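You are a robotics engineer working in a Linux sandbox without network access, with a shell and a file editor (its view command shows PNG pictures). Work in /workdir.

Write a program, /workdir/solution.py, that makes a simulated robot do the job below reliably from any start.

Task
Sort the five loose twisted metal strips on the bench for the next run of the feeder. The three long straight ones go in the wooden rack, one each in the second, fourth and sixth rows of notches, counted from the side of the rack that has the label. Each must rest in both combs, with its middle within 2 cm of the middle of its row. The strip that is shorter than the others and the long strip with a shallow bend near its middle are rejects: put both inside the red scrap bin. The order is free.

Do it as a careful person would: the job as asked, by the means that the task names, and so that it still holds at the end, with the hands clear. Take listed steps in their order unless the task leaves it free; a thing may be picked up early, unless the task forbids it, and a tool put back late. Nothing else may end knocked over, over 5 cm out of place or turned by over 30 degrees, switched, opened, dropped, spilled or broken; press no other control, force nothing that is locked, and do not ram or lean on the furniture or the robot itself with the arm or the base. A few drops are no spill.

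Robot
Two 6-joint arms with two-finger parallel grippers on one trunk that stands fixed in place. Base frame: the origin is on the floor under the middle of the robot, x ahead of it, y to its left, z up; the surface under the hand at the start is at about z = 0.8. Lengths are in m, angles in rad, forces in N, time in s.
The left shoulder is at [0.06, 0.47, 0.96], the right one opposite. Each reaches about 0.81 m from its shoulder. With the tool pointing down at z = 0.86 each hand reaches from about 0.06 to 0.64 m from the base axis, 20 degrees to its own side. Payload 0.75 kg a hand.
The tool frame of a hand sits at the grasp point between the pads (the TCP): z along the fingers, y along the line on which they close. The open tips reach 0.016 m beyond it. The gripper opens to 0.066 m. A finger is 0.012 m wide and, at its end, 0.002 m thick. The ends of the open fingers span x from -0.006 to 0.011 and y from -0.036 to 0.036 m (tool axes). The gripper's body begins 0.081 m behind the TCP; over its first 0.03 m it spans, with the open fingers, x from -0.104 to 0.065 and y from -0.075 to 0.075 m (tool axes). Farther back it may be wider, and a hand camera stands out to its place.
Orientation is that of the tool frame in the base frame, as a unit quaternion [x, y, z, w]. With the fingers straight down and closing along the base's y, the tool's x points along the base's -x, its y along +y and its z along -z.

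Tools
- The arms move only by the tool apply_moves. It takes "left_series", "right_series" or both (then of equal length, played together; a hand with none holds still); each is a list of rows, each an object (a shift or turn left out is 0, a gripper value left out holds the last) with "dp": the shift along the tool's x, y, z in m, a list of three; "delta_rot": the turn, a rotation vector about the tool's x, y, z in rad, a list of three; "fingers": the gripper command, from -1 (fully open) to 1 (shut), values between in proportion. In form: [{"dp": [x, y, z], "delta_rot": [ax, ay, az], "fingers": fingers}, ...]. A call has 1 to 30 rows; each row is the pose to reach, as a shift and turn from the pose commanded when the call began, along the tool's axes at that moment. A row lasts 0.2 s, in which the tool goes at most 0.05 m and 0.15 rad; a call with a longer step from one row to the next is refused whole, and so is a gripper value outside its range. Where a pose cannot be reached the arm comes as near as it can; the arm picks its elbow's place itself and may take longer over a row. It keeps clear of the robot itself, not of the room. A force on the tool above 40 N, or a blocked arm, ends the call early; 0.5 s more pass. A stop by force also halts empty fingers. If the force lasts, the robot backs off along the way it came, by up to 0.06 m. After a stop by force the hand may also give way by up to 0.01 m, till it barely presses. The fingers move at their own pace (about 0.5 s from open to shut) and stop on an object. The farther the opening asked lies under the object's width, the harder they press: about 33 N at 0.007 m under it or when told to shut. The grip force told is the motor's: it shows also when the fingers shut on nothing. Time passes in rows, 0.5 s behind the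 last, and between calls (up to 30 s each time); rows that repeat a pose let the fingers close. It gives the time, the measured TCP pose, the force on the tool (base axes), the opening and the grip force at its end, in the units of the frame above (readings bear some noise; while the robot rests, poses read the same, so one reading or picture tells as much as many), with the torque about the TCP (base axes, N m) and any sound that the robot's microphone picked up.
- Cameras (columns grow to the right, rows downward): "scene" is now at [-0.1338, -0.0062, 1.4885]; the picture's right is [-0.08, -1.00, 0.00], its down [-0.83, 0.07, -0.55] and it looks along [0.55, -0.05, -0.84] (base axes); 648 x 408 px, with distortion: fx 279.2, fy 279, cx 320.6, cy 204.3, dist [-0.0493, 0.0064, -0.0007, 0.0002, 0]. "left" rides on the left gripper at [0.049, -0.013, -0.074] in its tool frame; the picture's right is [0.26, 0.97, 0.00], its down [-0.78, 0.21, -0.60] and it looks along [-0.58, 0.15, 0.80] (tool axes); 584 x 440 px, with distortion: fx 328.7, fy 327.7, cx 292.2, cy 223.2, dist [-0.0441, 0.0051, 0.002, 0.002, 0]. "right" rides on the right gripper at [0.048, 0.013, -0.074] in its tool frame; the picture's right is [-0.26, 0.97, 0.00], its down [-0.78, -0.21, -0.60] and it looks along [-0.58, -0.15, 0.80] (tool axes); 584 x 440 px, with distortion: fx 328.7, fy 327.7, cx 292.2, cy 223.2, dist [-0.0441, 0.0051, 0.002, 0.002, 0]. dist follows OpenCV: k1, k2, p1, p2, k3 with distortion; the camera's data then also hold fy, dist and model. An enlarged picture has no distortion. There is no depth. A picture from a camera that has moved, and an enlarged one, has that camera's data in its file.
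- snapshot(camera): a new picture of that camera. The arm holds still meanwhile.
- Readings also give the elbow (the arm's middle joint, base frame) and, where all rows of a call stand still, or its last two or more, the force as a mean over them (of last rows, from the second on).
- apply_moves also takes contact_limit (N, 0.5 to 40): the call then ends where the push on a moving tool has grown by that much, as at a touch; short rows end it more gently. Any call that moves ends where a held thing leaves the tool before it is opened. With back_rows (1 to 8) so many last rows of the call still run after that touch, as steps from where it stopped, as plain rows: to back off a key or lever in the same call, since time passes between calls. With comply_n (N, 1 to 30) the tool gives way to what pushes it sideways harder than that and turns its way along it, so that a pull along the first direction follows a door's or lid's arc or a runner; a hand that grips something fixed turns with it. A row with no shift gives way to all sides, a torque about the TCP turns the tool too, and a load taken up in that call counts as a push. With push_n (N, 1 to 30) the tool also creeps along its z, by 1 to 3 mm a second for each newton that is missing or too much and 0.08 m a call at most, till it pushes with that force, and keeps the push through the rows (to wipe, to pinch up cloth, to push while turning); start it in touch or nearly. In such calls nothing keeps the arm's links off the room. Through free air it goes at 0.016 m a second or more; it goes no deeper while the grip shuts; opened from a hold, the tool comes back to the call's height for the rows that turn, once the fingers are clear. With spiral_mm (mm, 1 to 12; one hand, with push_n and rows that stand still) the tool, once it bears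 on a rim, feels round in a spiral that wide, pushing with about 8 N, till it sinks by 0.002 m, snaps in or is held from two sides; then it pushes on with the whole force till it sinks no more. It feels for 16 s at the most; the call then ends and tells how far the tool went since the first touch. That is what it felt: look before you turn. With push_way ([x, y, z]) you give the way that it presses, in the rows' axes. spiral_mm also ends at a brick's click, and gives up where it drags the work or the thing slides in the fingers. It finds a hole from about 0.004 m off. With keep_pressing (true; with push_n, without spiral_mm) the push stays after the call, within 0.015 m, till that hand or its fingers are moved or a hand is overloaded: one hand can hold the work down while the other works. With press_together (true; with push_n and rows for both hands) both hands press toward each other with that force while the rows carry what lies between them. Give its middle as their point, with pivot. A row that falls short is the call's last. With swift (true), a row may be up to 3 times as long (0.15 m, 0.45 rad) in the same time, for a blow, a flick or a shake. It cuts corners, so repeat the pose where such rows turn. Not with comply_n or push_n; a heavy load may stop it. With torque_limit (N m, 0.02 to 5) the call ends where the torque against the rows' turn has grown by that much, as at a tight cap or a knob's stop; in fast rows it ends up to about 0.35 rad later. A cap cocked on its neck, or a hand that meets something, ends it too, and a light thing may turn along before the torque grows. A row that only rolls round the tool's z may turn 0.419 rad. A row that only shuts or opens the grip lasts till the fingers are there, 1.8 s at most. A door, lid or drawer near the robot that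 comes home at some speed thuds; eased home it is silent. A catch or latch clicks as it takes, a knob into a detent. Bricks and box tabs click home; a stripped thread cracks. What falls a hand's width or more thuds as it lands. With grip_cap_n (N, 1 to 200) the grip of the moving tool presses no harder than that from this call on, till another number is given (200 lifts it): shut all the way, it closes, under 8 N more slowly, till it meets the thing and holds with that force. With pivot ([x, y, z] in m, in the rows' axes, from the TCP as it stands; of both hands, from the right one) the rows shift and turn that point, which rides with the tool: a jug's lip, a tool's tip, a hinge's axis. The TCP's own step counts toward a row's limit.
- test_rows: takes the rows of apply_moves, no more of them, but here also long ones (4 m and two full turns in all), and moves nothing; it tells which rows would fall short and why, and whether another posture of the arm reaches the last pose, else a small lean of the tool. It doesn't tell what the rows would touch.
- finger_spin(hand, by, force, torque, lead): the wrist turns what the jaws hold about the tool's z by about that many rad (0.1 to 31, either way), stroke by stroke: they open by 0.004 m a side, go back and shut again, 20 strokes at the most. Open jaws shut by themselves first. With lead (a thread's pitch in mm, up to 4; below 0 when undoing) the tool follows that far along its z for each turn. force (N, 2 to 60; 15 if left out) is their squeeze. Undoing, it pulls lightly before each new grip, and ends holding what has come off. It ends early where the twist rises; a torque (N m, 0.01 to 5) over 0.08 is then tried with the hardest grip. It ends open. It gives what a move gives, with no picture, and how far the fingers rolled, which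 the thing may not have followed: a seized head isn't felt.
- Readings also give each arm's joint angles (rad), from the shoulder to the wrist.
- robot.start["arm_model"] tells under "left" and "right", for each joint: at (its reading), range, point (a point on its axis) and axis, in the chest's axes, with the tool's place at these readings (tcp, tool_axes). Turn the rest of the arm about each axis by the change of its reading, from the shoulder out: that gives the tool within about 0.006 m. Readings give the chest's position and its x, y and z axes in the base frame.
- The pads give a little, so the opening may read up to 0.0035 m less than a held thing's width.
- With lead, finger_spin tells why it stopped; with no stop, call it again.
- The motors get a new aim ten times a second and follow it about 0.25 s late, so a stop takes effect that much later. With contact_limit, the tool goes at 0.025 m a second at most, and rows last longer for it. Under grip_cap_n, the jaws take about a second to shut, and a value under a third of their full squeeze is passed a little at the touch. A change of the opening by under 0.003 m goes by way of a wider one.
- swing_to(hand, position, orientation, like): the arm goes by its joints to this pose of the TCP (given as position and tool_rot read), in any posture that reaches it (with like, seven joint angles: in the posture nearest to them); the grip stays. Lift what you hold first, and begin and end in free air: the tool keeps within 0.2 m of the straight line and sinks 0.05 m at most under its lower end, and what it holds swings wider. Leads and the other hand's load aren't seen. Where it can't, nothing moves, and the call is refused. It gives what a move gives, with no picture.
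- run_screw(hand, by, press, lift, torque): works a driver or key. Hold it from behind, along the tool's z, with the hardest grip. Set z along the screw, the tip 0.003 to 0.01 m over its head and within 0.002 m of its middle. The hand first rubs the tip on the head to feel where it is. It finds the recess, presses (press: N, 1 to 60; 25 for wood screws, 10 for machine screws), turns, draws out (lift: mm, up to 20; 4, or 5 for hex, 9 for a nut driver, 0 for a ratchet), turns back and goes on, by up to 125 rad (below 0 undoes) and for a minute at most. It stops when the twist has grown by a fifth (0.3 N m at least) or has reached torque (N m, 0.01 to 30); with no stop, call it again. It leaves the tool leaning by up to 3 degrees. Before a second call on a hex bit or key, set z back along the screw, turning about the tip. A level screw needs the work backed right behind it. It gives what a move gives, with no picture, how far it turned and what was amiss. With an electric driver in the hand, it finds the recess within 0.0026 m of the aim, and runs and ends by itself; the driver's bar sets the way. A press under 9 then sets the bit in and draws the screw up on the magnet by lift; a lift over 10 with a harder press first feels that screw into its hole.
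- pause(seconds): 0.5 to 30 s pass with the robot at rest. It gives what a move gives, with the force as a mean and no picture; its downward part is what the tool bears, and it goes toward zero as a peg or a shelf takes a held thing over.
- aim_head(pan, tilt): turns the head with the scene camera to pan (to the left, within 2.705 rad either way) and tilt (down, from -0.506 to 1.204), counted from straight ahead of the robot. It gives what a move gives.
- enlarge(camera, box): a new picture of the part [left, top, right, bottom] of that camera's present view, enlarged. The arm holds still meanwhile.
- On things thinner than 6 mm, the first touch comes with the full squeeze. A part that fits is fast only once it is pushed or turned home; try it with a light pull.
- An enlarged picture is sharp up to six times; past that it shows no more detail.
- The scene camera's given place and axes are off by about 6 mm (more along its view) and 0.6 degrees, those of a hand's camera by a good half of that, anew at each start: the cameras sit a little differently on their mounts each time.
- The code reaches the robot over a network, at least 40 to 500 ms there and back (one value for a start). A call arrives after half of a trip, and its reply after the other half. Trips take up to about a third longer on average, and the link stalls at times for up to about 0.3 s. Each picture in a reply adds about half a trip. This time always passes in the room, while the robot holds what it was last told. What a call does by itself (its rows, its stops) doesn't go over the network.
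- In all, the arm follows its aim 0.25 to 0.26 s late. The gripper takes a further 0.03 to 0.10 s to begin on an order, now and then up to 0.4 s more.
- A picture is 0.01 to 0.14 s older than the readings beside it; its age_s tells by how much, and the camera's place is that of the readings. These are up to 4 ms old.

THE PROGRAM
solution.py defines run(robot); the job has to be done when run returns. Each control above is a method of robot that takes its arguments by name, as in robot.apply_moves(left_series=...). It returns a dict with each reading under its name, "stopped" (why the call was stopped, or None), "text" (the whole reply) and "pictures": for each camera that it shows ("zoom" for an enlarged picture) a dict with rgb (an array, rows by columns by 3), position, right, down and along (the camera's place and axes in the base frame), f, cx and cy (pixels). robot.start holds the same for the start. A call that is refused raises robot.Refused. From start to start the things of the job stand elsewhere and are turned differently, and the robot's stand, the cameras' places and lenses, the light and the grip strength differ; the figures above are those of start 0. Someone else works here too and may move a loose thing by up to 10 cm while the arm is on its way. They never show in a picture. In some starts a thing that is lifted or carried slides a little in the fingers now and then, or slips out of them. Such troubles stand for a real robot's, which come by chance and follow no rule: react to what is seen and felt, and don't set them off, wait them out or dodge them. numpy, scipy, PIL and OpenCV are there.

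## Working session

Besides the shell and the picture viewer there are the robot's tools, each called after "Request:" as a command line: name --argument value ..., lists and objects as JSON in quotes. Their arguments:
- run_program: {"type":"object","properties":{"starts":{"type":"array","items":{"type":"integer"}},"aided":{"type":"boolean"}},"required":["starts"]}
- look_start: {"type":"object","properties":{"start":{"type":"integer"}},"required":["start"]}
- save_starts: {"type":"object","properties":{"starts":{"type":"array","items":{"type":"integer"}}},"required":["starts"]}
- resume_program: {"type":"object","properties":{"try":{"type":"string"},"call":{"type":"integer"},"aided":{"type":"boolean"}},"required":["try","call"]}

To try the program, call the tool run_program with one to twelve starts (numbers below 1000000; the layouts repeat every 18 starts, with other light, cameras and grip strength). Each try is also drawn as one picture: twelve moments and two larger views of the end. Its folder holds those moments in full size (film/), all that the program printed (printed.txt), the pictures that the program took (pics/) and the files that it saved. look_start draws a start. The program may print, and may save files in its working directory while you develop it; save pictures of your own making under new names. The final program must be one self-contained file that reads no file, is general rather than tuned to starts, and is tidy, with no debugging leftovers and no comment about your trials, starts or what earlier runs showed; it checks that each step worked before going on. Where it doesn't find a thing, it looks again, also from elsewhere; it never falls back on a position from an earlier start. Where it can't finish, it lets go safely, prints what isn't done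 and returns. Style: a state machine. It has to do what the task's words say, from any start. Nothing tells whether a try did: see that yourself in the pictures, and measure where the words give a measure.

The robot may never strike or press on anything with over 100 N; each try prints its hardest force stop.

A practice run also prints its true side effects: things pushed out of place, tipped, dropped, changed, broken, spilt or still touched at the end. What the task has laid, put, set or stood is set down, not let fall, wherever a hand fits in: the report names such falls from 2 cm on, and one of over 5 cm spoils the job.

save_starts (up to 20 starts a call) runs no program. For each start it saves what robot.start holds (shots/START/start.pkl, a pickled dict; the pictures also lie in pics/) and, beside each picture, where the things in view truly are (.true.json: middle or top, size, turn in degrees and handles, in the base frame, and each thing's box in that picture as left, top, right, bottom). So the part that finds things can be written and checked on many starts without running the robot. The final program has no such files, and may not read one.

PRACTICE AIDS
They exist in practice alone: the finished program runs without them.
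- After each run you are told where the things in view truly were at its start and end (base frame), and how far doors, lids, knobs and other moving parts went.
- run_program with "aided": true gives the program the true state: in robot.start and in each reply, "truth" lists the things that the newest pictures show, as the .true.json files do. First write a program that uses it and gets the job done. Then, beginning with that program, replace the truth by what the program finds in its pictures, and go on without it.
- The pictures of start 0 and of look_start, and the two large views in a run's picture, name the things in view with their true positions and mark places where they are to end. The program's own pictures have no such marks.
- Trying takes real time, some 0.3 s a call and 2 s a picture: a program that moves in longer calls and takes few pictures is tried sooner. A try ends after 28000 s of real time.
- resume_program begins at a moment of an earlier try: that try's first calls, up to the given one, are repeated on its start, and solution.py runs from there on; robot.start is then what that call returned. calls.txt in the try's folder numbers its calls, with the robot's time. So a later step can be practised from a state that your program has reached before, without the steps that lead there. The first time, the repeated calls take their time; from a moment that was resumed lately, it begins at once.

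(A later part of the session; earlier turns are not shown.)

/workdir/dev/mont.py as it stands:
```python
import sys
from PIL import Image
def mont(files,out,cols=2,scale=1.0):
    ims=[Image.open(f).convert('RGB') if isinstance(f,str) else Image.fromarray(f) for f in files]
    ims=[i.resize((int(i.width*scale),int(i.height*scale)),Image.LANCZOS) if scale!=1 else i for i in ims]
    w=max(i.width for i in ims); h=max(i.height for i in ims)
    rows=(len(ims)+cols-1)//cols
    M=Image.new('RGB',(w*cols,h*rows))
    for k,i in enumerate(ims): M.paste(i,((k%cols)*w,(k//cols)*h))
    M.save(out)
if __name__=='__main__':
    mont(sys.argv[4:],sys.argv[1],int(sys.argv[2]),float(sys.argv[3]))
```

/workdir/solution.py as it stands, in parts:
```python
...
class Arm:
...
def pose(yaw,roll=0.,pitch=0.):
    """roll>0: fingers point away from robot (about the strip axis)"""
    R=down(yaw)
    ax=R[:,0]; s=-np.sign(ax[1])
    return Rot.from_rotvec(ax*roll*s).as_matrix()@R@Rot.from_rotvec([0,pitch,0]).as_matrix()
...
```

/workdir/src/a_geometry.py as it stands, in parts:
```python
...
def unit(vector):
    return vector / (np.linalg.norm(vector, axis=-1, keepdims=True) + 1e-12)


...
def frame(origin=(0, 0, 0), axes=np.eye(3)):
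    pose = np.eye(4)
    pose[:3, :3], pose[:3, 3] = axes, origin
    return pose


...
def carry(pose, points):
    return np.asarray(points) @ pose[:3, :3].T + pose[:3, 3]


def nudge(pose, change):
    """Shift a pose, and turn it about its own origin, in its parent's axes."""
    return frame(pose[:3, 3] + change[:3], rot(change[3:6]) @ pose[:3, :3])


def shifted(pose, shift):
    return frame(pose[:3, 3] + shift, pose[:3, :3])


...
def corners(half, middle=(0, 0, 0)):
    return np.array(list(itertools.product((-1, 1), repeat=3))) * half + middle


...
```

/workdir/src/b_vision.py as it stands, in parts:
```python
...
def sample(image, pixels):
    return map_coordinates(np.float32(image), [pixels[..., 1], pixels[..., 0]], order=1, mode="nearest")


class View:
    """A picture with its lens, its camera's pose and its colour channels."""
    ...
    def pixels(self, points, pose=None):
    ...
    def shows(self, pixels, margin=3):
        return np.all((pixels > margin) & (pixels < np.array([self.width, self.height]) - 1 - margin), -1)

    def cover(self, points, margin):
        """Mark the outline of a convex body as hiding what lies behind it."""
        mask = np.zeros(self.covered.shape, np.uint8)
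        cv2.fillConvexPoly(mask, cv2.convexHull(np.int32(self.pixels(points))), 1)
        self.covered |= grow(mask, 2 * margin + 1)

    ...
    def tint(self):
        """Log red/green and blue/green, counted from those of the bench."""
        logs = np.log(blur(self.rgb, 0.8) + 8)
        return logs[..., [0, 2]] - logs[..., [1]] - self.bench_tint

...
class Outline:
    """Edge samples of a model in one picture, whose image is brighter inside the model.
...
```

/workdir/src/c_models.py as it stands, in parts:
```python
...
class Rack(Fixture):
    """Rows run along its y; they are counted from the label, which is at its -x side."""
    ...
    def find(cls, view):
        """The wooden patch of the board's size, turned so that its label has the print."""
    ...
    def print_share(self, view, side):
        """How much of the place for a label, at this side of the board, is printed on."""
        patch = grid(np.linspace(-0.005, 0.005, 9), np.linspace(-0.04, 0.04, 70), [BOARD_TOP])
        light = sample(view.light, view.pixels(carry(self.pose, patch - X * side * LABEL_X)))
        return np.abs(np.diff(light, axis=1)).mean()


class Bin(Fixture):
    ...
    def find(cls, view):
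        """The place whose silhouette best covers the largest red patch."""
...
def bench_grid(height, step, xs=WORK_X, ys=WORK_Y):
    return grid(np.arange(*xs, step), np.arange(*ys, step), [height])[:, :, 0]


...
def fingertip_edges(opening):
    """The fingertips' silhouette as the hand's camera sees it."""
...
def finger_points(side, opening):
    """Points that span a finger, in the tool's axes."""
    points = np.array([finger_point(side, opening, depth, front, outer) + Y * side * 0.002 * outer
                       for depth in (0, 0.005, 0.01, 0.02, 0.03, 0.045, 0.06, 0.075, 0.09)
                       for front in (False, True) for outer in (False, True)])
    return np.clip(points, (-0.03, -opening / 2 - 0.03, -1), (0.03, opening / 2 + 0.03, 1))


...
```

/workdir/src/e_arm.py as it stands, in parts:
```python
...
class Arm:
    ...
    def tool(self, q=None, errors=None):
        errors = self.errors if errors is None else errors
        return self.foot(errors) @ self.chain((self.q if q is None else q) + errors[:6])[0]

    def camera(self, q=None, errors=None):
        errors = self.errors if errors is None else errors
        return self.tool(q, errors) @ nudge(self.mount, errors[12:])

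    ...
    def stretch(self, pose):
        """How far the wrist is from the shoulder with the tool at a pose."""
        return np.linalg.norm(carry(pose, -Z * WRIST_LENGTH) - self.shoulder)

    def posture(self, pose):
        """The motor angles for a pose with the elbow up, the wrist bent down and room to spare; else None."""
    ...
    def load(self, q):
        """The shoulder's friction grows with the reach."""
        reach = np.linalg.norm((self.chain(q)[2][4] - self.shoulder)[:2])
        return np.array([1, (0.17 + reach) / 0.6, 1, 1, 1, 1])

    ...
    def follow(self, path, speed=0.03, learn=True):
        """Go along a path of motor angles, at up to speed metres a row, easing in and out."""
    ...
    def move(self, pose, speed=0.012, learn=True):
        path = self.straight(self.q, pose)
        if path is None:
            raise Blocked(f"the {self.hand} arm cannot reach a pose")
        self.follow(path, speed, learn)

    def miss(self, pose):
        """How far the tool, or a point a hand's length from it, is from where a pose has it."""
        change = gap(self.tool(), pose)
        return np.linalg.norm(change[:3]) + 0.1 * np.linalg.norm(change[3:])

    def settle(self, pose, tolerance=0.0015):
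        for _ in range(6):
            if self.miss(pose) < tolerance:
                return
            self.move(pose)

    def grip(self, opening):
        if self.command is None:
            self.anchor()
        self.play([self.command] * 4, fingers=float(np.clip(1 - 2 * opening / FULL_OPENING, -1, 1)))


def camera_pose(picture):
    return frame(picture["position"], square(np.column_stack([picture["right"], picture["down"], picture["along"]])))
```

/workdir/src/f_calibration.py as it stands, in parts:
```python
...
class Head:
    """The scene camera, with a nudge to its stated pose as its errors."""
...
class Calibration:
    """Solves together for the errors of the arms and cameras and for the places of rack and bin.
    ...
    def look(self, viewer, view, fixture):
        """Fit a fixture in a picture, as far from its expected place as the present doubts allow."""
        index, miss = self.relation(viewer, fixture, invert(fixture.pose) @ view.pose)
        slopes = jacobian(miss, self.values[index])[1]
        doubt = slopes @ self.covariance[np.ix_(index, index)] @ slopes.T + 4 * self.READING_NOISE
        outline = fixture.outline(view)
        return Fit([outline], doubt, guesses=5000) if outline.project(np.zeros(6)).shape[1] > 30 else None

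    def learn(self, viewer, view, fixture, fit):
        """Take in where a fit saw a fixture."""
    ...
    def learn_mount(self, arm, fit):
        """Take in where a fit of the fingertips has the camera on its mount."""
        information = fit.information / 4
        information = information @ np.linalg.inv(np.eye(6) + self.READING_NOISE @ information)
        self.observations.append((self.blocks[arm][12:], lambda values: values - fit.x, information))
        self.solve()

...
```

```bash
cd /workdir; cat src/e_arm.py src/f_calibration.py dev/lib.py dev/t1.py
```

```text
# ---------------------------------------------------------------- arms

class Blocked(Exception):
    """A move was stopped, or there is no way to make it."""


class Arm:
    """One arm: its true kinematics, and moves that make up for the friction in its joints.

    errors holds the joints' zero errors (6), a nudge to the arm's foot (6) and a
    nudge to the camera on its mount (6).
    """

    ERROR_SPREAD = np.r_[[0.03] * 3, [0.06] * 3, 0.008, 0.008, 0.004, [0.003] * 3, [0.005] * 3, [0.006] * 3]
    LAG = np.radians([[-0.15, -1.8, -0.5, -0.2, -0.3, -0.25], [0.15, 0.4, 0.5, 0.2, 0.3, 0.25]])

    def __init__(self, robot, hand):
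        self.robot, self.hand = robot, hand
        model = robot.start["arm_model"][hand]
        chest = np.array(robot.start["chest position"])
        self.used = np.linalg.norm(model["axis"], axis=1) > 0.5
        self.home = np.array(model["at"])[self.used]
        self.limits = np.array(model["range"])[self.used]
        self.pivots = np.array(model["point"])[self.used] + chest
        self.axes = unit(np.array(model["axis"])[self.used])
        self.shoulder = self.pivots[1]
        self.home_tool = frame(model["tcp"] + chest, square(np.array(model["tool_axes"]).T))
        self.mount = invert(self.home_tool) @ camera_pose(robot.start["pictures"][hand])
        self.errors = np.zeros(18)
        self.lag = self.LAG.copy()
        self.heading = np.zeros(6, int)
        self.command = None
        self.read(robot.start)

    def read(self, reply):
        self.reply = reply
        self.q = np.array(reply[self.hand + "_joint angles"])[self.used]
        self.opening = reply[self.hand + "_gripper_width"]

    def chain(self, q):
        """By the arm's model alone: the tool's pose and the joints' axes and pivots."""
        turn, shift, axes, pivots = np.eye(3), np.zeros(3), [], []
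        for axis, pivot, angle in zip(self.axes, self.pivots, q - self.home):
            axes.append(turn @ axis)
            pivots.append(turn @ pivot + shift)
            turn = turn @ rot(axis * angle)
            shift = pivots[-1] - turn @ pivot
        return frame(shift, turn) @ self.home_tool, np.array(axes), np.array(pivots)

    def foot(self, errors):
        return nudge(frame(self.shoulder), errors[6:12]) @ frame(-self.shoulder)

    def tool(self, q=None, errors=None):
        errors = self.errors if errors is None else errors
        return self.foot(errors) @ self.chain((self.q if q is None else q) + errors[:6])[0]

    def camera(self, q=None, errors=None):
        errors = self.errors if errors is None else errors
        return self.tool(q, errors) @ nudge(self.mount, errors[12:])

    def solve(self, pose, seed=None):
        """The motor angles, near the seed, that truly put the tool at a pose; None if there are none."""
        goal = invert(self.foot(self.errors)) @ pose
        q = (self.q if seed is None else seed).copy()
        weights = np.array([1, 1, 1, 0.2, 0.2, 0.2])
        for _ in range(30):
            tool, axes, pivots = self.chain(q + self.errors[:6])
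            miss = gap(tool, goal) * weights
            if np.linalg.norm(miss) < 2e-5:
                return q
            slopes = np.vstack([np.cross(axes, tool[:3, 3] - pivots).T, axes.T]) * weights[:, None]
            step = slopes.T @ np.linalg.solve(slopes @ slopes.T + 1e-5 * np.eye(6), miss)
            q = np.clip(q + step / max(1, np.abs(step).max() / 0.5), self.limits[:, 0] + 0.04, self.limits[:, 1] - 0.04)
        return None

    def stretch(self, pose):
        """How far the wrist is from the shoulder with the tool at a pose."""
        return np.linalg.norm(carry(pose, -Z * WRIST_LENGTH) - self.shoulder)

    def posture(self, pose):
        """The motor angles for a pose with the elbow up, the wrist bent down and room to spare; else None."""
        if not 0.14 < self.stretch(pose) < MAX_STRETCH:
            return None
        turn = np.arctan2(*(carry(pose, -Z * WRIST_LENGTH) - self.shoulder)[1::-1])
        seed = np.array([turn * self.axes[0, 2], 0.5, 1.2, 0, 1.3, 0])
        tool, axes, _ = self.chain(seed)
        across = pose[:3, 0] - axes[5] * (pose[:3, 0] @ axes[5])
        seed[5] = np.clip(np.arctan2(np.cross(tool[:3, 0], across) @ axes[5], tool[:3, 0] @ across), -2.9, 2.9)
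        q = self.solve(pose, seed)
        spare = q is not None and np.all((q > self.limits[:, 0] + 0.1) & (q < self.limits[:, 1] - 0.1))
        return q if spare and q[4] > 0.3 and abs(q[3]) < 1.4 else None

    def straight(self, start, pose):
        """Motor angles along the straight way from the angles start to a pose; None if there is none."""
        begin = self.tool(start)
        change = gap(begin, pose)
        count = int(max(np.linalg.norm(change[:3]) / 0.02, np.linalg.norm(change[3:]) / 0.12)) + 1
        path = [start]
        for k in range(1, count + 1):
            q = self.solve(nudge(begin, change * k / count), path[-1])
                return None
            path.append(q)
        return path

    def drive(self, q):
        """The pose to command so that the joints, going the way they go, come to rest at q."""
        return self.chain(q + self.lag[self.heading, range(6)] * self.load(q))[0]

    def load(self, q):
        """The shoulder's friction grows with the reach."""
        reach = np.linalg.norm((self.chain(q)[2][4] - self.shoulder)[:2])
        return np.array([1, (0.17 + reach) / 0.6, 1, 1, 1, 1])

    def anchor(self):
        """Command a known pose, since rows count from the last command."""
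        self.heading = np.array([1, 0, 1, 1, 1, 1])
        pose = self.drive(self.q)
        self.read(self.robot.swing_to(hand=self.hand, position=pose[:3, 3].tolist(),
                                      orientation=Rotation.from_matrix(pose[:3, :3]).as_quat().tolist(),
                                      like=self.reply[self.hand + "_joint angles"]))
        self.command = pose

    def play(self, poses, **grip):
        """Command a series of poses, one to a row, with rows put in where a step is too long."""
        series = [self.command]
        for pose in poses:
            begin = series[-1]
            change = gap(begin, pose)
            count = int(max(np.linalg.norm(change[:3]) / 0.045, np.linalg.norm(change[3:]) / 0.14)) + 1
            series += [nudge(begin, change * k / count) for k in range(1, count + 1)]
        for first in range(1, len(series), 22):
            local = [invert(self.command) @ pose for pose in series[first:first + 22]]
            rows = [{"dp": pose[:3, 3].tolist(), "delta_rot": rotvec(pose[:3, :3]).tolist(), **grip} for pose in local]
            self.read(self.robot.apply_moves(**{self.hand + "_series": rows}))
            self.command = self.command @ local[-1]
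            if self.reply["stopped"]:
                self.command = None
                raise Blocked(f"the {self.hand} arm stopped: {self.reply['stopped']}")

    def follow(self, path, speed=0.03, learn=True):
        """Go along a path of motor angles, at up to speed metres a row, easing in and out."""
        if self.command is None:
            self.anchor()
        path = np.array(path)
        steps = np.array([gap(a, b) for a, b in itertools.pairwise(self.tool(q) for q in path)])
        lengths = np.maximum(np.linalg.norm(steps[:, :3], axis=1), 0.25 * np.linalg.norm(steps[:, 3:], axis=1))
        gone = np.r_[0, np.cumsum(lengths + 1e-9)]
        marks = [gone[-1]]
        while marks[0] > 0:
            room = min(marks[0], gone[-1] - marks[0])
            marks.insert(0, max(0, marks[0] - min(speed, 0.003 + 0.9 * room)))
        stops = np.column_stack([np.interp(marks, gone, angles) for angles in path.T])
        poses, turned_at, driven = [], stops[0], np.zeros(6, bool)
        for q in stops[1:]:
            moving = np.abs(q - turned_at) > 0.001
            self.heading = np.where(moving, q > turned_at, self.heading)
            turned_at, driven = np.where(moving, q, turned_at), driven | moving
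            poses.append(self.drive(q))
        self.play(poses + poses[-1:])
        if learn:
            short = np.clip((path[-1] - self.q) / self.load(self.q), -0.01, 0.01) * driven
            self.lag[self.heading, range(6)] += 0.8 * short
            self.lag = np.clip(self.lag, self.LAG - 0.02, self.LAG + 0.02)

    def move(self, pose, speed=0.012, learn=True):
        path = self.straight(self.q, pose)
        if path is None:
            raise Blocked(f"the {self.hand} arm cannot reach a pose")
        self.follow(path, speed, learn)

    def miss(self, pose):
        """How far the tool, or a point a hand's length from it, is from where a pose has it."""
        change = gap(self.tool(), pose)
        return np.linalg.norm(change[:3]) + 0.1 * np.linalg.norm(change[3:])

    def settle(self, pose, tolerance=0.0015):
        for _ in range(6):
            if self.miss(pose) < tolerance:
                return
            self.move(pose)

    def grip(self, opening):
        if self.command is None:
            self.anchor()
        self.play([self.command] * 4, fingers=float(np.clip(1 - 2 * opening / FULL_OPENING, -1, 1)))


def camera_pose(picture):
    return frame(picture["position"], square(np.column_stack([picture["right"], picture["down"], picture["along"]])))


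# ---------------------------------------------------------------- calibration

class Head:
    """The scene camera, with a nudge to its stated pose as its errors."""

    ERROR_SPREAD = np.r_[[0.008] * 3, [0.011] * 3]
    hand = "scene"

    def __init__(self, picture):
        self.stated, self.errors, self.q = camera_pose(picture), np.zeros(6), None

    def camera(self, q=None, errors=None):
        return nudge(self.stated, self.errors if errors is None else errors)


class Calibration:
    """Solves together for the errors of the arms and cameras and for the places of rack and bin.

    Each observation is a function of some of these unknowns that should be zero,
    with the information that weighs it.
    """

    READING_NOISE = np.diag(np.r_[[0.0005] * 3, [0.0015] * 3] ** 2)

    def __init__(self):
        self.blocks, self.observations = {}, []
        self.values, self.first, self.spread = np.zeros(0), np.zeros(0), np.zeros(0)
        self.covariance = np.zeros((0, 0))

    def add(self, thing):
        values, spread = ((thing.place, (0.02, 0.02, 0.07)) if isinstance(thing, Fixture)
                          else (thing.errors, thing.ERROR_SPREAD))
        self.blocks[thing] = np.arange(len(values)) + len(self.values)
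        self.values, self.first = np.r_[self.values, values], np.r_[self.first, values]
        self.spread = np.r_[self.spread, spread]
        self.covariance = np.pad(self.covariance, (0, len(values)))
        self.covariance[self.blocks[thing], self.blocks[thing]] = np.square(spread)

    def relation(self, viewer, fixture, seen_from):
        """The unknowns involved, and by how much they put the camera off seen_from, a pose in the fixture's axes."""
        q, axes = viewer.q, fixture.pose

        def miss(values):
            return gap(axes @ seen_from, axes @ invert(standing(values[-3:])) @ viewer.camera(q, values[:-3]))

        return np.r_[self.blocks[viewer], self.blocks[fixture]], miss

    def look(self, viewer, view, fixture):
        """Fit a fixture in a picture, as far from its expected place as the present doubts allow."""
        index, miss = self.relation(viewer, fixture, invert(fixture.pose) @ view.pose)
        slopes = jacobian(miss, self.values[index])[1]
        doubt = slopes @ self.covariance[np.ix_(index, index)] @ slopes.T + 4 * self.READING_NOISE
        outline = fixture.outline(view)
        return Fit([outline], doubt, guesses=5000) if outline.project(np.zeros(6)).shape[1] > 30 else None

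    def learn(self, viewer, view, fixture, fit):
        """Take in where a fit saw a fixture."""
        information = fit.information / 4
        if viewer.q is not None:
            information = information @ np.linalg.inv(np.eye(6) + self.READING_NOISE @ information)
        seen_from = invert(fixture.pose) @ nudge(view.pose, fit.x)
        self.observations.append((*self.relation(viewer, fixture, seen_from), information))
        self.solve()
        view.pose = viewer.camera()

    def learn_mount(self, arm, fit):
        """Take in where a fit of the fingertips has the camera on its mount."""
        information = fit.information / 4
        information = information @ np.linalg.inv(np.eye(6) + self.READING_NOISE @ information)
        self.observations.append((self.blocks[arm][12:], lambda values: values - fit.x, information))
        self.solve()

    def solve(self):
        for _ in range(3):
            normal = np.diag(self.spread ** -2.0)
            pull = normal @ (self.first - self.values)
            for index, miss, information in self.observations:
                off, slopes = jacobian(miss, self.values[index])
                fresh = miss is self.observations[-1][1]
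                trust = information / (1 if fresh else 1 + off @ information @ off / 30)
                normal[np.ix_(index, index)] += slopes.T @ trust @ slopes
                pull[index] -= slopes.T @ trust @ off
            self.covariance = np.linalg.inv(normal)
            step = self.covariance @ pull
            self.values = self.values + step
            if np.abs(step).max() < 0.002:
                break
        for thing, index in self.blocks.items():
            if isinstance(thing, Fixture):
                thing.place = self.values[index]
            else:
                thing.errors = self.values[index]

import glob,pickle,sys
sys.path.insert(0,'/workdir/dev')
from mont import mont
for _f in sorted(glob.glob('/workdir/src/[a-y]_*.py')): exec(compile(open(_f).read(),_f,'exec'))
np.set_printoptions(linewidth=200,suppress=True,precision=3)
def campose(p): return frame(p['position'],square(np.column_stack([p['right'],p['down'],p['along']])))
def toolpose(r,h): return frame(r[h+'_position'],Rotation.from_quat(r[h+'_tool_rot']).as_matrix())
def draw(fit,k=0,base=None):
    o=fit.outlines[k]; im=(o.view.rgb if base is None else np.dstack([base]*3)).clip(0,255).astype(np.uint8).copy()
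    off,w,s,_=o.match(fit.x,2)
    for q,a,b in zip(o.project(fit.x)[0],w,s):
        if o.view.shows(q): cv2.circle(im,tuple(np.int32(q*16)),14,(255,0,0) if a>.3 else (0,0,255) if b else (0,160,0),-1,cv2.LINE_AA,4)
    return im
exec(open('/workdir/dev/lib.py').read())
import time
log=pickle.load(open('runs/002_start0/log.pkl','rb'))
pics=[p for r in log for p in r['pictures'].values()]
p=pics[1]; v=View(p,campose(p))
P=bench_grid(0.8,0.01,(0.2,0.45),(-0.5,0.3)); q=v.pixels(P)
tint=[np.median(sample(v.tint[...,k],q[v.shows(q)])) for k in(0,1)]; print(tint)
v=View(p,campose(p),tint)
r=Rack.find(v); b=Bin.find(v); print(r.place,b.place)
H=Head(p); C=Calibration(); [C.add(t) for t in(H,r,b)]
out=[]
for t in(r,b):
    t0=time.time(); f=C.look(H,v,t); C.learn(H,v,t,f); print(f.support,f.in_sight,time.time()-t0); out.append(draw(f))
print(r.place,b.place,H.errors,r.print_share(v,-1),r.print_share(v,1))
v.covered|=v.dark
P=bench_grid(0.809,0.002); ch=bead_chains([v],P,True); print([len(c) for c in ch])
for TWIST in(np.pi/.04,-np.pi/.04):
  im=None
  for c in ch:
    t0=time.time()
    s=Strip(lying(c[0],c[-1]),SHORT).with_phase([v]); s,f=s.fitted([v],[.004,.001,.003,.02,.3,.008]); s=s.with_ends([v],(SHORT,LONG),0.04);  s,f=s.fitted([v],[.002,.001,.003,.01,.2,.005])
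    print(s.kind,s.middle,round(s.kink,4),s.tab,round(f.share,2),round(s.filled([v]),2),s.across(np.array(s.tab*.15)),round(time.time()-t0,2))
    im=draw(f,0,v.metal*200) if im is None else np.where((draw(f,0,v.metal*200).std(2)>5)[...,None],draw(f,0,v.metal*200),im)
  out.append(im)
mont(out,'pics/a.png',2)
```

View /workdir/start0/pics/000_scene.png

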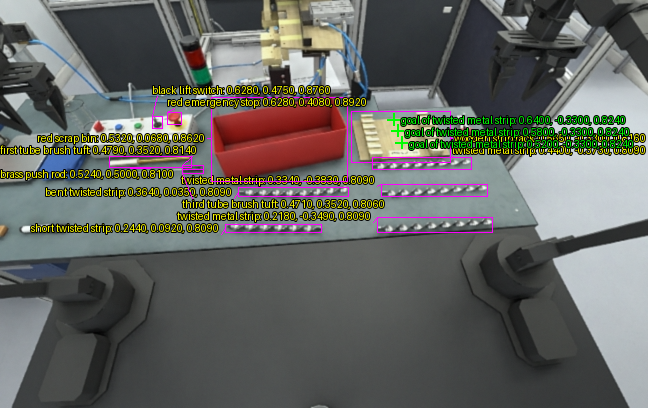

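```bash
cd /workdir; cat dev/base.py dev/ex3.py dev/mont.py; python3 -c "
import json;d=json.load(open('shots/0/pics/000_scene.true.json'));print(json.dumps(d)[:2500])"; cat dev/g9.py | head -60
```

```text
import numpy as np, pickle
from scipy.spatial.transform import Rotation as Rot
def down(yaw):
    """fingers down, tool x along heading yaw"""
    c,s=np.cos(yaw),np.sin(yaw)
    return np.array([[c,s,0],[s,-c,0],[0,0,-1.]])
class Arm:
    def __init__(s,robot,hand,r):
        s.robot=robot; s.hand=hand; s.read(r); s.p=s.mp.copy(); s.R=s.mR.copy()
    def read(s,r):
        s.mp=np.array(r[s.hand+'_position']); s.mR=Rot.from_quat(r[s.hand+'_tool_rot']).as_matrix(); s.r=r
    def rows(s,p,R,step=0.04,rstep=0.12,hold=1,fingers=None):
        d=s.R.T@(np.array(p)-s.p); rv=Rot.from_matrix(s.R.T@R).as_rotvec()
        n=max(1,int(np.ceil(max(np.linalg.norm(d)/step,np.linalg.norm(rv)/rstep))))
        rows=[{'dp':list(map(float,d*k/n)),'delta_rot':list(map(float,rv*k/n))} for k in list(range(1,n+1))+[n]*hold]
        if fingers is not None:
            for r in rows: r['fingers']=fingers
        return rows
    def go(s,p,R=None,step=0.04,rstep=0.12,hold=1,fingers=None,**kw):
        R=s.R if R is None else R
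        r=s.robot.apply_moves(**{s.hand+'_series':s.rows(p,R,step,rstep,hold,fingers)},**kw)
        s.p=np.array(p,float); s.R=R; s.read(r)
        print(s.hand,'t',r['time'],'cmd',np.round(s.p,4),'err mm',np.round((s.mp-s.p)*1000,1),'rot deg',np.round(np.degrees(Rot.from_matrix(s.mR@s.R.T).as_rotvec()),2),'F',r[s.hand+'_force'],'w',r[s.hand+'_gripper_width'],r[s.hand+'_finger_force'],r['stopped'],list(r['pictures']))
        return r
def proj(pic,P):
    d=np.asarray(P)-pic['position']; z=d@pic['along']; x=d@pic['right']/z; y=d@pic['down']/z
    if 'dist' in pic:
        k1,k2,p1,p2,k3=pic['dist']; r2=x*x+y*y; k=1+k1*r2+k2*r2*r2
        x,y=x*k+2*p1*x*y+p2*(r2+2*x*x),y*k+p1*(r2+2*y*y)+2*p2*x*y
    return np.stack([pic['f']*x+pic['cx'],pic.get('fy',pic['f'])*y+pic['cy']],-1)
def pose(yaw,roll=0.,pitch=0.):
    """roll>0: fingers point away from robot (about the strip axis)"""
    R=down(yaw)
    ax=R[:,0]; s=-np.sign(ax[1])
    return Rot.from_rotvec(ax*roll*s).as_matrix()@R@Rot.from_rotvec([0,pitch,0]).as_matrix()
class Kin:
    def __init__(s,start,hand):
        m=start['arm_model'][hand]; s.idx=[i for i,a in enumerate(m['axis']) if np.linalg.norm(a)>.5]
        C=np.array(start['chest position']); s.q0=np.array(m['at'])[s.idx]; s.pt=np.array(m['point'])[s.idx]+C
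        s.ax=np.array(m['axis'])[s.idx]; s.ax/=np.linalg.norm(s.ax,axis=1)[:,None]; s.lim=np.array(m['range'])[s.idx]
        s.p0=np.array(m['tcp'])+C; u,_,v=np.linalg.svd(np.array(m['tool_axes']).T); s.R0=u@v
    def fk(s,q,full=False):
        R=np.eye(3); t=np.zeros(3); A=[];P=[]
        for E,a,p in zip(Rot.from_rotvec(s.ax*(q-s.q0)[:,None]).as_matrix(),s.ax,s.pt):
            A.append(R@a); P.append(R@p+t); t=t+R@(p-E@p); R=R@E
        p=R@s.p0+t
        if full: return p,R@s.R0,np.array(A),np.array(P)
        return p,R@s.R0
    def ik(s,p,R,q):
        q=q.copy()
        for _ in range(60):
            a,B,A,P=s.fk(q,True); e=np.r_[p-a,0.2*Rot.from_matrix(R@B.T).as_rotvec()]
            if np.linalg.norm(e)<1e-5: return q
            J=np.vstack([np.cross(A,a-P).T,0.2*A.T]); d=J.T@np.linalg.solve(J@J.T+1e-5*np.eye(6),e)
            q=np.clip(q+d*min(1,0.3/abs(d).max()),s.lim[:,0],s.lim[:,1])
        return None
def run(robot):
    import builtins,io,contextlib
    log=[]
    R=Arm(robot,'right',robot.start); K=Kin(robot.start,'right')
    T={t['name']:t for t in robot.start['truth']}
    g=np.array(T['fourth rack groove']['top'])-[0.015,0,0]
    rng=np.random.default_rng(1); n=0; q=K.q0
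    f=open('moves.txt','w')
    with contextlib.redirect_stdout(f):
      while n<30:
        yaw=-np.pi/2+rng.uniform(-0.9,0.5); Q=pose(yaw,rng.uniform(-0.2,0.7),rng.uniform(-0.3,0.3))
        ray=Q@np.array([-0.40,-0.12,0.9]); cam=g+[0,rng.uniform(-0.03,0.03),0]-ray*rng.uniform(0.2,0.38)
        p=cam-Q@[0.048,0.013,-0.074]
        qq=K.ik(p,Q,q)
        if qq is None or qq[2]<0.7 or p[2]<0.93 or p[1]>-0.25 or p[0]>0.62 or qq[4]<0.5: continue
        q=qq; n+=1
        for rep in range(2 if n%5==0 else 1):
            if rep:
                dq=rng.choice([-1,1],6)*0.06; a,B=K.fk(q+dq*[.5,0,0,1,1,1]-[0,.05,0,0,0,0]); R.go(a,B,hold=1)
            R.go(p,Q,hold=2,step=0.03)
            r=robot.snapshot(camera='right'); log.append((n,{**R.r,**r},q))
    pickle.dump((robot.start,log,g),open('log.pkl','wb'))
import sys
from PIL import Image
def mont(files,out,cols=2,scale=1.0):
    ims=[Image.open(f).convert('RGB') if isinstance(f,str) else Image.fromarray(f) for f in files]
    ims=[i.resize((int(i.width*scale),int(i.height*scale)),Image.LANCZOS) if scale!=1 else i for i in ims]
    w=max(i.width for i in ims); h=max(i.height for i in ims)
    rows=(len(ims)+cols-1)//cols
    M=Image.new('RGB',(w*cols,h*rows))
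    for k,i in enumerate(ims): M.paste(i,((k%cols)*w,(k//cols)*h))
    M.save(out)
if __name__=='__main__':
    mont(sys.argv[4:],sys.argv[1],int(sys.argv[2]),float(sys.argv[3]))
{"time_s": 0.0, "things": [{"name": "twisted metal strip", "centre": [0.44, -0.373, 0.809], "size": [0.32, 0.018, 0.018], "yaw": -90.0, "tilt": 0, "foot_top_z": [0.8, 0.818], "box": [372, 157, 471, 169]}, {"name": "sixth rack groove", "top": [0.64, -0.33, 0.824], "size": [0.36, 0.02], "yaw": -90.0}, {"name": "twisted metal strip", "centre": [0.334, -0.383, 0.809], "size": [0.32, 0.018, 0.018], "yaw": -90.0, "tilt": 0, "foot_top_z": [0.8, 0.818], "box": [381, 184, 487, 196]}, {"name": "fourth rack groove", "top": [0.58, -0.33, 0.824], "size": [0.36, 0.02], "yaw": -90.0}, {"name": "twisted metal strip", "centre": [0.218, -0.349, 0.809], "size": [0.32, 0.018, 0.018], "yaw": -90.0, "tilt": 0, "foot_top_z": [0.8, 0.818], "box": [377, 217, 492, 232]}, {"name": "second rack groove", "top": [0.52, -0.33, 0.824], "size": [0.36, 0.02], "yaw": -90.0}, {"name": "short twisted strip", "centre": [0.244, 0.092, 0.809], "size": [0.26, 0.018, 0.018], "yaw": 84.0, "tilt": 0, "foot_top_z": [0.8, 0.818], "box": [225, 224, 321, 232]}, {"name": "red scrap bin", "centre": [0.532, 0.068, 0.862], "size": [0.16, 0.38, 0.125], "yaw": -170.0, "tilt": 0, "foot_top_z": [0.8, 0.925], "box": [211, 97, 347, 181]}, {"name": "bent twisted strip", "centre": [0.364, 0.035, 0.809], "size": [0.32, 0.035, 0.018], "yaw": -95.0, "tilt": 0, "foot_top_z": [0.8, 0.818], "box": [238, 187, 348, 196]}, {"name": "second tube brush tuft", "centre": [0.471, 0.352, 0.814], "moves": "slides", "axis": [0.71, 0.0, -0.71], "now": -0.0, "shut_open": [0.0, 0.002]}, {"name": "first tube brush tuft", "centre": [0.479, 0.352, 0.814], "moves": "slides", "axis":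 [-0.71, 0.0, -0.71], "now": -0.0, "shut_open": [0.0, 0.002], "box": [182, 165, 203, 169]}, {"name": "third tube brush tuft", "centre": [0.471, 0.352, 0.806], "moves": "slides", "axis": [0.71, 0.0, 0.71], "now": -0.0, "shut_open": [0.0, 0.002], "box": [182, 169, 203, 173]}, {"name": "brass push rod", "centre": [0.524, 0.5, 0.81], "size": [0.26, 0.019, 0.022], "yaw": -89.0, "tilt": 30, "foot_top_z": [0.795, 0.824], "box": [109, 156, 191, 167]}, {"name": "red emergency stop", "centre": [0.628, 0.408, 0.892], "handles": [[0.628, 0.408, 0.897]], "moves": "slides", "axis": [0.0, 0.0, -1.0], "now": 0.0, "shut_open": [0.0, 0.008], "box": [167, 112, 181, 124]}, {"name": "black lift switch", "centre": [0.628, 0.475, 0.876], "handles": [[0.628, 0.475, 0.881]], "moves": "turns", "axis": [0.0, 0.0, -1.0], "pivot": [0.628, 0.475, 0.862], "now": 0.0, "shut_open": [0.0, 60.0]
exec(open('/workdir/dev/lib.py').read())
from scipy.optimize import least_squares
def fingers(g,w):
    xa,xb,y0,k2,k3,k4,k5=g; th=0.0; out=[]
    for s in(-1,1):
        y=w/2+y0
        def E(a,b,o,n):
            a=np.array(a);b=np.array(b); P=a+np.outer((np.arange(n)+.5)/n,b-a); return np.stack([P,P+1e-3*unit(b-a),P+1e-3*unit(np.array(o,float))])
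        out+=[E([xa-.001,s*y,TIP_Z],[xb+.001,s*y,TIP_Z],[0,-s,1],8),E([xb-k2*.002,s*y,TIP_Z-.002],[xb-k2*.03,s*(y+k5*.03),TIP_Z-.03],[-1,-s,0],16),
              E([xa+k3*.002,s*(y+th+k4*.002),TIP_Z-.002],[xa+k3*.025,s*(y+th+k4*.025),TIP_Z-.025],[1,s*.3,1],16)]
    return np.hstack(out)
g=np.array([0.009,-0.001,0.0005,0.2,0.22,0.36,0.03])
NOM={h:frame([0.0485,s*0.013,-0.0742],square(np.array([[-s*.256,.967,0],[-.776,-s*.206,-.597],[-.577,-s*.153,.802]]).T)) for h,s in(('right',1),('left',-1))}
D=[]
for s in range(18):
    d=pickle.load(open(f'shots/{s}/start.pkl','rb'))
    for h in('right','left'): D.append(((s,h),View(d['pictures'][h],NOM[h]),d[h+'_gripper_width']))
for s in(1,3,7):
    for t,r in pickle.load(open(f'runs/003_start{s}/log.pkl','rb'))[1:4]:
        if r['right_gripper_width']>0.025: D.append(((s,'right'),View(r['pictures']['right'],NOM['right']),r['right_gripper_width']))
sig=np.r_[[.005]*3,[.006]*3]
for it in range(3):
    F=[];M=[]
    for key,v,w in D:
        P=fingers(g,w); o=Outline(v,-v.light/60,np.zeros_like(v.covered),lambda x,v=v,P=P:v.pixels(P,nudge(v.pose,x)))
        f=Fit([o],np.diag(sig**2)); F.append(f); on,n,_=o.linearise(f.x); off,wt,_,_=o.match(f.x,3); M.append((on+n*off[:,None],n,wt))
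    keys=sorted({k for k,v,w in D})
    def res(z):
        out=[z[7:]/np.tile(sig,len(keys))]
        for (key,v,w),(q,n,wt) in zip(D,M):
            x=z[7+6*keys.index(key):][:6]; r=((v.pixels(fingers(z[:7],w)[0],nudge(v.pose,x))-q)*n).sum(1); out.append(np.sqrt(wt)*np.sign(r)*np.sqrt(np.log1p(r*r)))
        return np.concatenate(out)
    z=least_squares(res,np.r_[g,np.concatenate([F[[k for k,v,w in D].index(k)].x for k in keys])],x_scale=np.r_[[.005]*3,[.2]*3,.1,np.tile(sig,len(keys))],max_nfev=5).x; g=z[:7]; print([round(float(a),4) for a in g])
Xs=np.array([f.x for f in F]); print(Xs.mean(0)*1000,Xs.std(0)*1000,np.round([f.share for f in F],2))
for (k,v,w),f in zip(D,F):
    if k in((0,'right'),(7,'right'),(1,'right')): print(k,w,np.round(f.x*1000,1))
mont([draw(F[i])[60:330,60:540] for i in(0,3,int(np.argmin([f.share for f in F])),len(F)-1)],'pics/a.png',2,1.3)
```

```bash
cd /workdir; cat > dev/rec.py <<'EOF'

# ---- dev recorder
import pickle as _pk, time as _tm
class Rec:
    def __init__(s, robot):
        s._r=robot; s.start=robot.start; s.Refused=robot.Refused; s.log=[('start',{},robot.start)]; s.truth=robot.start.get('truth')
    def __getattr__(s,name):
        f=getattr(s._r,name)
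        def call(**kw):
            r=f(**kw); s.log.append((name,kw,r))
            if r.get('truth'): s.truth=r['truth']
            return r
        return call
    def note(s,*a): s.log.append(('note',a,{}))
    def save(s): _pk.dump(s.log,open('log.pkl','wb'))
np.set_printoptions(linewidth=200,suppress=True,precision=4)
EOF
cat > dev/ex4.py <<'EOF'

def hand_pose(point, along, roll=0.0, pitch=0.0):
    along = unit(np.array(along,float))
    aside = unit(np.cross(along, Z))
    return frame(point, np.column_stack([along, aside, np.cross(along, aside)]) @ rot(X * roll) @ rot(Y * pitch))

def tint_of(view, pts):
    q=view.pixels(pts); return [np.median(sample(view.tint[...,k],q[view.shows(q)])) for k in(0,1)]

def run(robot):
    robot=Rec(robot)
    try: go(robot)
    finally: robot.save()

def go(robot):
    R=Arm(robot,'right'); L=Arm(robot,'left')
    r=robot.aim_head(pan=-0.15,tilt=0.8)
    p=robot.snapshot(camera='scene')['pictures']['scene']
    H=Head(p); v=View(p,H.camera())
    q=v.pixels(corners((0.25,0.47,0.06),(0.45,-0.08,0.86)).reshape(-1,3)); box=[*q.min(0),*q.max(0)]
    p=robot.enlarge(camera='scene',box=[int(b) for b in box])['pictures']['zoom']
    P=bench_grid(0.8,0.01,(0.2,0.45),(-0.5,0.3))
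    v=View(p,camera_pose(p)); v=View(p,camera_pose(p),tint_of(v,P))
    rack=Rack.find(v); bin_=Bin.find(v)
    if rack.print_share(v,1)>rack.print_share(v,-1): rack.place[2]+=np.pi
    H=Head(p)
    C=Calibration(); [C.add(t) for t in(H,R,L,rack,bin_)]
    for t in(rack,bin_):
        f=C.look(H,v,t); C.learn(H,v,t,f); print('share',round(f.share,2))
    def shot(A):
        p=robot.snapshot(camera=A.hand)['pictures'][A.hand]
        v=View(p,A.camera()); v=View(p,A.camera(),A.tint if hasattr(A,'tint') else (0,0))
        for side in(-1,1): v.cover(carry(A.tool(),finger_points(side,A.opening)[:28]),4)
        return v,p
    rng=np.random.default_rng(0)
    for A,fx,zmin in((R,rack,0.96),(L,bin_,1.02)):
        cands=[]
        while len(cands)<40:
            yaw=-np.pi/2+rng.uniform(-0.9,0.6) if A is R else np.pi/2+rng.uniform(-0.6,1.2)
            T=hand_pose((0,0,0),(np.cos(yaw),np.sin(yaw),0),rng.uniform(-.7,.7),rng.uniform(-.4,.4))
            cam=T@A.mount; ray=unit(cam[:3,2]-0.2*cam[:3,1])
            T[:3,3]=fx.pose[:3,3]-ray*(rng.uniform(.2,.36) if A is R else rng.uniform(.3,.5))-cam[:3,3]
            if T[2,3]<zmin or T[0,3]>0.56 or A.stretch(T)>0.54: continue
            q=A.posture(T)
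            if q is not None: cands.append(q)
        ch=[min(cands,key=lambda q:np.linalg.norm(q-A.q))]
        while len(ch)<7: ch.append(max(cands,key=lambda q:min(np.linalg.norm(q-c) for c in ch)))
        first=True
        while ch:
            q=ch.pop(int(np.argmin([np.linalg.norm(c-A.q) for c in ch])))
            A.follow(np.linspace(A.q,q,12),0.04)
            v,p=shot(A)
            if first:
                A.tint=tint_of(v,P); v,p=shot(A)
                vv=View(p,A.mount); E=fingertip_edges(A.opening)
                f=Fit([Outline(vv,-vv.light/60,np.zeros_like(vv.covered),lambda x:vv.pixels(E,nudge(vv.pose,x)))],np.diag(A.ERROR_SPREAD[12:]**2))
                C.learn_mount(A,f); print('mount',f.x,round(f.share,2),A.tint); v.pose=A.camera(); first=False
            f=C.look(A,v,fx); robot.note('fit',A.hand,v.pose,f.x)
            print(A.hand,A.reply['time'],'dq',np.round(np.degrees(A.q-q),2),'share',round(f.share,2),int(f.in_sight),np.round(f.x*1000,1))
            if f.share>0.5: C.learn(A,v,fx,f)
        print(A.errors, fx.place)
        A.follow(np.linspace(A.q,A.home,12),0.04)
    robot.note('cal',R.errors,L.errors,H.errors,rack.place,bin_.place,R.lag,L.lag,R.tint,L.tint)
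    T={t['name']:t for t in robot.start['truth']}
    print('true',T['fourth rack groove']['top'],T['red scrap bin']['centre'],T['red scrap bin']['yaw'])
    g=np.array(T['fourth rack groove']['top']); off=carry(rack.pose,rack.seat(4))-g; off[2]=0; print('off',off)
    S=max([t for t in robot.start['truth'] if t['name']=='twisted metal strip'],key=lambda t:t['centre'][0])
    c=np.array(S['centre'])+off; print('strip',S['centre'])
    A=R
    for h in(0.2,0.12,0.06):
        G=hand_pose(c+Z*h,-Y); A.move(G,0.03); shot(A); robot.note('pose',A.tool(),A.camera()); print('miss',round(A.miss(G)*1000,1))
    A.grip(0.036)
    G=hand_pose(c+Z*0.04,-Y); A.move(G); A.settle(G); shot(A); robot.note('pose',A.tool(),A.camera())
    G=hand_pose(c+Z*0.010,-Y); A.move(G,0.008); print('miss',gap(A.tool(),G)); shot(A); robot.note('pose',A.tool(),A.camera())
    A.grip(0.0); print('w',A.opening,A.reply['right_finger_force'],A.reply['right_force'],gap(A.tool(),G)); shot(A); robot.note('pose',A.tool(),A.camera())
    A.move(shifted(G,Z*0.08)); shot(A); robot.note('pose',A.tool(),A.camera()); robot.snapshot(camera='scene')
    print('w',A.opening,[t for t in robot.truth if t['name']=='twisted metal strip' and t['centre'][2]>.83], A.tool()[:3,3]-off)
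    seat=carry(rack.pose,rack.seat(6))
    D=hand_pose(seat,-Y,-0.55); D=D if D[0,2]>0 else hand_pose(seat,-Y,0.55); D=D@frame((0,0,-0.010))
    A.move(shifted(D,Z*0.05),0.03); shot(A); robot.note('pose',A.tool(),A.camera())
    U=shifted(D,Z*0.02); A.move(U); print('miss',gap(A.tool(),U)); A.settle(U); print('miss',gap(A.tool(),U)); shot(A); robot.note('pose',A.tool(),A.camera()); robot.snapshot(camera='scene')
    print([t for t in robot.truth if t['name']=='twisted metal strip' and t['centre'][2]>.83], seat-off)
    A.move(shifted(D,Z*0.002),0.006); print('miss',gap(A.tool(),D),A.reply['right_force']); shot(A); robot.note('pose',A.tool(),A.camera())
    A.grip(0.032); shot(A); robot.note('pose',A.tool(),A.camera())
    A.move(D@frame((0,0,-0.06))); shot(A); robot.note('pose',A.tool(),A.camera())
    A.follow(np.linspace(A.q,A.home,12),0.04)
    robot.enlarge(camera='scene',box=[int(b) for b in box])
EOF
cat src/[a-f]_*.py dev/rec.py dev/ex4.py > solution.py; python3 -c "import solution"
```

```text
(no output)
```

Request:
run_program --starts '[0]' --aided true

```text
start 0: the program ran to its end; ended at 106 s after 70 calls; force stops 0; side effects: none; picture: runs/005_start0/film.png
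truly, at the start (base frame, m): twisted metal strip middle [0.44, -0.373, 0.809], turned -90.0 degrees; sixth rack groove top [0.64, -0.33, 0.824], turned -90.0 degrees; twisted metal strip middle [0.334, -0.383, 0.809], turned -90.0 degrees; fourth rack groove top [0.58, -0.33, 0.824], turned -90.0 degrees; twisted metal strip middle [0.218, -0.349, 0.809], turned -90.0 degrees; second rack groove top [0.52, -0.33, 0.824], turned -90.0 degrees; short twisted strip middle [0.244, 0.092, 0.809], turned 84.0 degrees; red scrap bin middle [0.532, 0.068, 0.862], turned -170.0 degrees; bent twisted strip middle [0.364, 0.035, 0.809], turned -95.0 degrees; second tube brush tuft middle [0.471, 0.352, 0.814], slid to -0.0 (shut 0.0, open 0.002); first tube brush tuft middle [0.479, 0.352, 0.814], slid to -0.0 (shut 0.0, open 0.002); third tube brush tuft middle [0.471, 0.352, 0.806], slid to -0.0 (shut 0.0, open 0.002); brass push rod middle [0.524, 0.5, 0.81], turned -89.0 degrees; red emergency stop middle [0.628, 0.408, 0.892], slid to 0.0 (shut 0.0, open 0.008); black lift switch middle [0.628, 0.475, 0.876], turned to 0.0 degrees (shut 0.0, open 60.0); wooden strip rack middle [0.565, -0.33, 0.816], turned -90.0 degrees
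truly, at the end (base frame, m): twisted metal strip middle [0.64, -0.328, 0.833], turned -90.0 degrees; sixth rack groove top [0.64, -0.33, 0.824], turned -90.0 degrees; twisted metal strip middle [0.334, -0.383, 0.809], turned -90.0 degrees; fourth rack groove top [0.58, -0.33, 0.824], turned -90.0 degrees; twisted metal strip middle [0.218, -0.349, 0.809], turned -90.0 degrees; second rack groove top [0.52, -0.33, 0.824], turned -90.0 degrees; short twisted strip middle [0.244, 0.092, 0.809], turned 84.0 degrees; red scrap bin middle [0.532, 0.068, 0.862], turned -170.0 degrees; bent twisted strip middle [0.364, 0.035, 0.809], turned -95.0 degrees; second tube brush tuft middle [0.471, 0.352, 0.814], slid to -0.0 (shut 0.0, open 0.002); first tube brush tuft middle [0.479, 0.352, 0.814], slid to -0.0 (shut 0.0, open 0.002); third tube brush tuft middle [0.471, 0.352, 0.806], slid to -0.0 (shut 0.0, open 0.002); brass push rod middle [0.524, 0.5, 0.81], turned -89.0 degrees; red emergency stop middle [0.628, 0.408, 0.892], slid to 0.0 (shut 0.0, open 0.008); black lift switch middle [0.628, 0.475, 0.876], turned to 0.0 degrees (shut 0.0, open 60.0); wooden strip rack middle [0.565, -0.33, 0.816], turned -90.0 degrees
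truly, parts that move: second tube brush tuft slides from 0 (shut) to 2 (open) mm: -0 at the start, -0 to -0 on the way, -0 at the end; first tube brush tuft slides from 0 (shut) to 2 (open) mm: -0 at the start, -0 to -0 on the way, -0 at the end; third tube brush tuft slides from 0 (shut) to 2 (open) mm: -0 at the start, -0 to -0 on the way, -0 at the end; red emergency stop slides from 0 (shut) to 8 (open) mm: 0 at the start, 0 to 0 on the way, 0 at the end; black lift switch turns from 0 (shut) to 60 (open) degrees: 0 at the start, 0 to 0 on the way, 0 at the end; green feed button slides from 0 (shut) to 5 (open) mm: -0 at the start, -0 to -0 on the way, -0 at the end; fourth tube brush tuft slides from 0 (shut) to 2 (open) mm: -0 at the start, -0 to -0 on the way, -0 at the end; black pusher bar slides from 0 (shut) to 68 (open) mm: 0 at the start, 0 to 0 on the way, 0 at the end
86 371 [-1.3 -0.  -0.2 -5.9  2.3 -2.8]
right 12.8 dq [ 0.1   0.01  0.42 -0.3  -0.17  0.04] share 0.89 380 [ 0.5 -0.3  1.2  1.2  0.3  3.3]
right 18.7 dq [ 0.12  0.24  0.19 -0.08 -0.3   0.03] share 0.86 316 [-0.7 -0.5 -1.1  2.3  0.9  1.3]
right 22.0 dq [-0.05 -0.1  -0.16  0.52  0.05 -0.5 ] share 0.9 474 [-0.1  0.1  0.3  0.7  1.  -2.1]
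right 25.7 dq [ 0.02  0.22 -0.01 -0.07  0.21  0.32] share 0.86 433 [-0.3  1.   0.5 -1.  -1.2  0.2]
right 30.1 dq [-0.02 -0.02  0.11  0.03  0.05 -0.11] share 0.85 380 [-0.6  0.5 -0.4  1.4 -2.7 -0.3]
[-0.0203 -0.0033  0.0052  0.0648  0.0419 -0.0264  0.001  -0.0018  0.001   0.0005  0.0018 -0.0002  0.0027  0.0036 -0.0054 -0.0044  0.0016  0.0013] [ 0.5565 -0.3291  6.2802]
mount [ 0.005   0.0021 -0.0058  0.0005  0.0011 -0.0039] 0.82 [np.float32(-0.060775865), np.float32(-0.020210508)]
left 41.8 dq [-0.03  0.3   0.28 -0.07  0.11  0.46] share 0.93 125 [ -5.   -3.9   1.  -22.9  -0.9  61.1]
left 45.4 dq [ 0.08  0.14  0.77 -0.4  -0.06  0.21] share 0.94 110 [-6.2 -2.9 -3.6 24.1 -2.6  4.3]
left 52.6 dq [ 0.01  0.32 -0.12 -0.   -0.24 -0.24] share 0.93 110 [-0.9  0.9 -1.1 -1.   1.2 -1. ]
left 55.5 dq [ 0.11  0.26 -0.06 -0.08  0.25 -0.34] share 0.97 97 [-0.5 -0.5  1.  -1.  -0.9  0.1]
left 59.5 dq [ 0.05 -0.19  0.22  0.56  0.05  0.14] share 0.98 135 [ 0.1 -1.2 -0.5  3.   1.6 -0.6]
left 62.6 dq [-0.11  0.28 -0.17  0.3   0.21 -0.41] share 0.97 141 [-0.3  0.6 -0.4  0.7  1.8 -0.2]
left 65.6 dq [ 0.14 -0.03  0.   -0.09  0.22  0.21] share 0.98 121 [-0.5  0.4 -0.7  0.3  0.9 -0.8]
[ 0.0107  0.0044 -0.0002 -0.0027 -0.0413  0.0608 -0.006   0.0022  0.0008  0.0006  0.0002 -0.0001  0.0048  0.0024 -0.0059  0.0024  0.0013 -0.0022] [0.5296 0.0669 0.1756]
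true [0.58, -0.33, 0.824] [0.532, 0.068, 0.862] -170.0
off [-0.0062 -0.0022  0.    ]
strip [0.44, -0.373, 0.809]
miss 2.4
miss 2.5
miss 1.2
miss [-0.0003  0.0001 -0.0002 -0.0009  0.0002 -0.0047]
w 0.0067 32.6 [0.5, 0.9, 7.2] [-0.0003  0.0001 -0.0002 -0.0009  0.0002 -0.0037]
w 0.0067 [{'name': 'twisted metal strip', 'centre': [0.44, -0.371, 0.888], 'size': [0.32, 0.018, 0.018], 'yaw': -93.0, 'tilt': 35, 'foot_top_z': [0.875, 0.9]}] [ 0.4397 -0.3732  0.8983]
miss [ 0.0002 -0.0004 -0.0011 -0.0033 -0.002  -0.0011]
miss [-0.0004 -0.0002 -0.0004 -0.0044 -0.0004 -0.0011]
[{'name': 'twisted metal strip', 'centre': [0.641, -0.327, 0.853], 'size': [0.32, 0.018, 0.018], 'yaw': -92.0, 'tilt': 4, 'foot_top_z': [0.839, 0.868]}] [ 0.64   -0.3304  0.833 ]
miss [-0.0012  0.0011 -0.0044  0.0054  0.0094 -0.0067] [6.4, 0.6, 6.3]
```

```bash
cd /workdir; ls runs/005_start0/pics/*.png | xargs -n1 basename | tr '\n' ' '; F=$(ls runs/005_start0/pics/*right.png | tail -12); python3 dev/mont.py pics/a.png 3 1 $(echo "$F" | head -6); python3 dev/mont.py pics/b.png 3 1 $(echo "$F" | tail -6); head -5 runs/005_start0/printed.txt
```

```text
000_left.png 000_right.png 000_scene.png 002_scene.png 003_zoom.png 006_right.png 007_right.png 010_right.png 013_right.png 016_right.png 018_right.png 021_right.png 023_right.png 030_left.png 031_left.png 033_left.png 037_left.png 039_left.png 042_left.png 044_left.png 047_left.png 051_right.png 054_right.png 056_right.png 060_right.png 062_right.png 064_right.png 067_right.png 068_scene.png 070_right.png 074_right.png 075_scene.png 077_right.png 079_right.png 082_right.png 086_zoom.png share 0.85
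share 0.92
mount [ 0.003   0.0039 -0.0053 -0.0023  0.0022  0.0031] 0.92 [np.float32(-0.09965218), np.float32(-0.010811099)]
right 6.1 dq [-0.04  0.88  0.07  0.15  0.17 -0.15] share 0.88 380 [ -2.4  -8.    3.2  35.1  81.8 -17.8]
right 9.9 dq [-0.08  0.41  0.29  0.01  0.   -0.07] share 0.86 371 [-1.3 -0.  -0.2 -5.9  2.3 -2.8]
```

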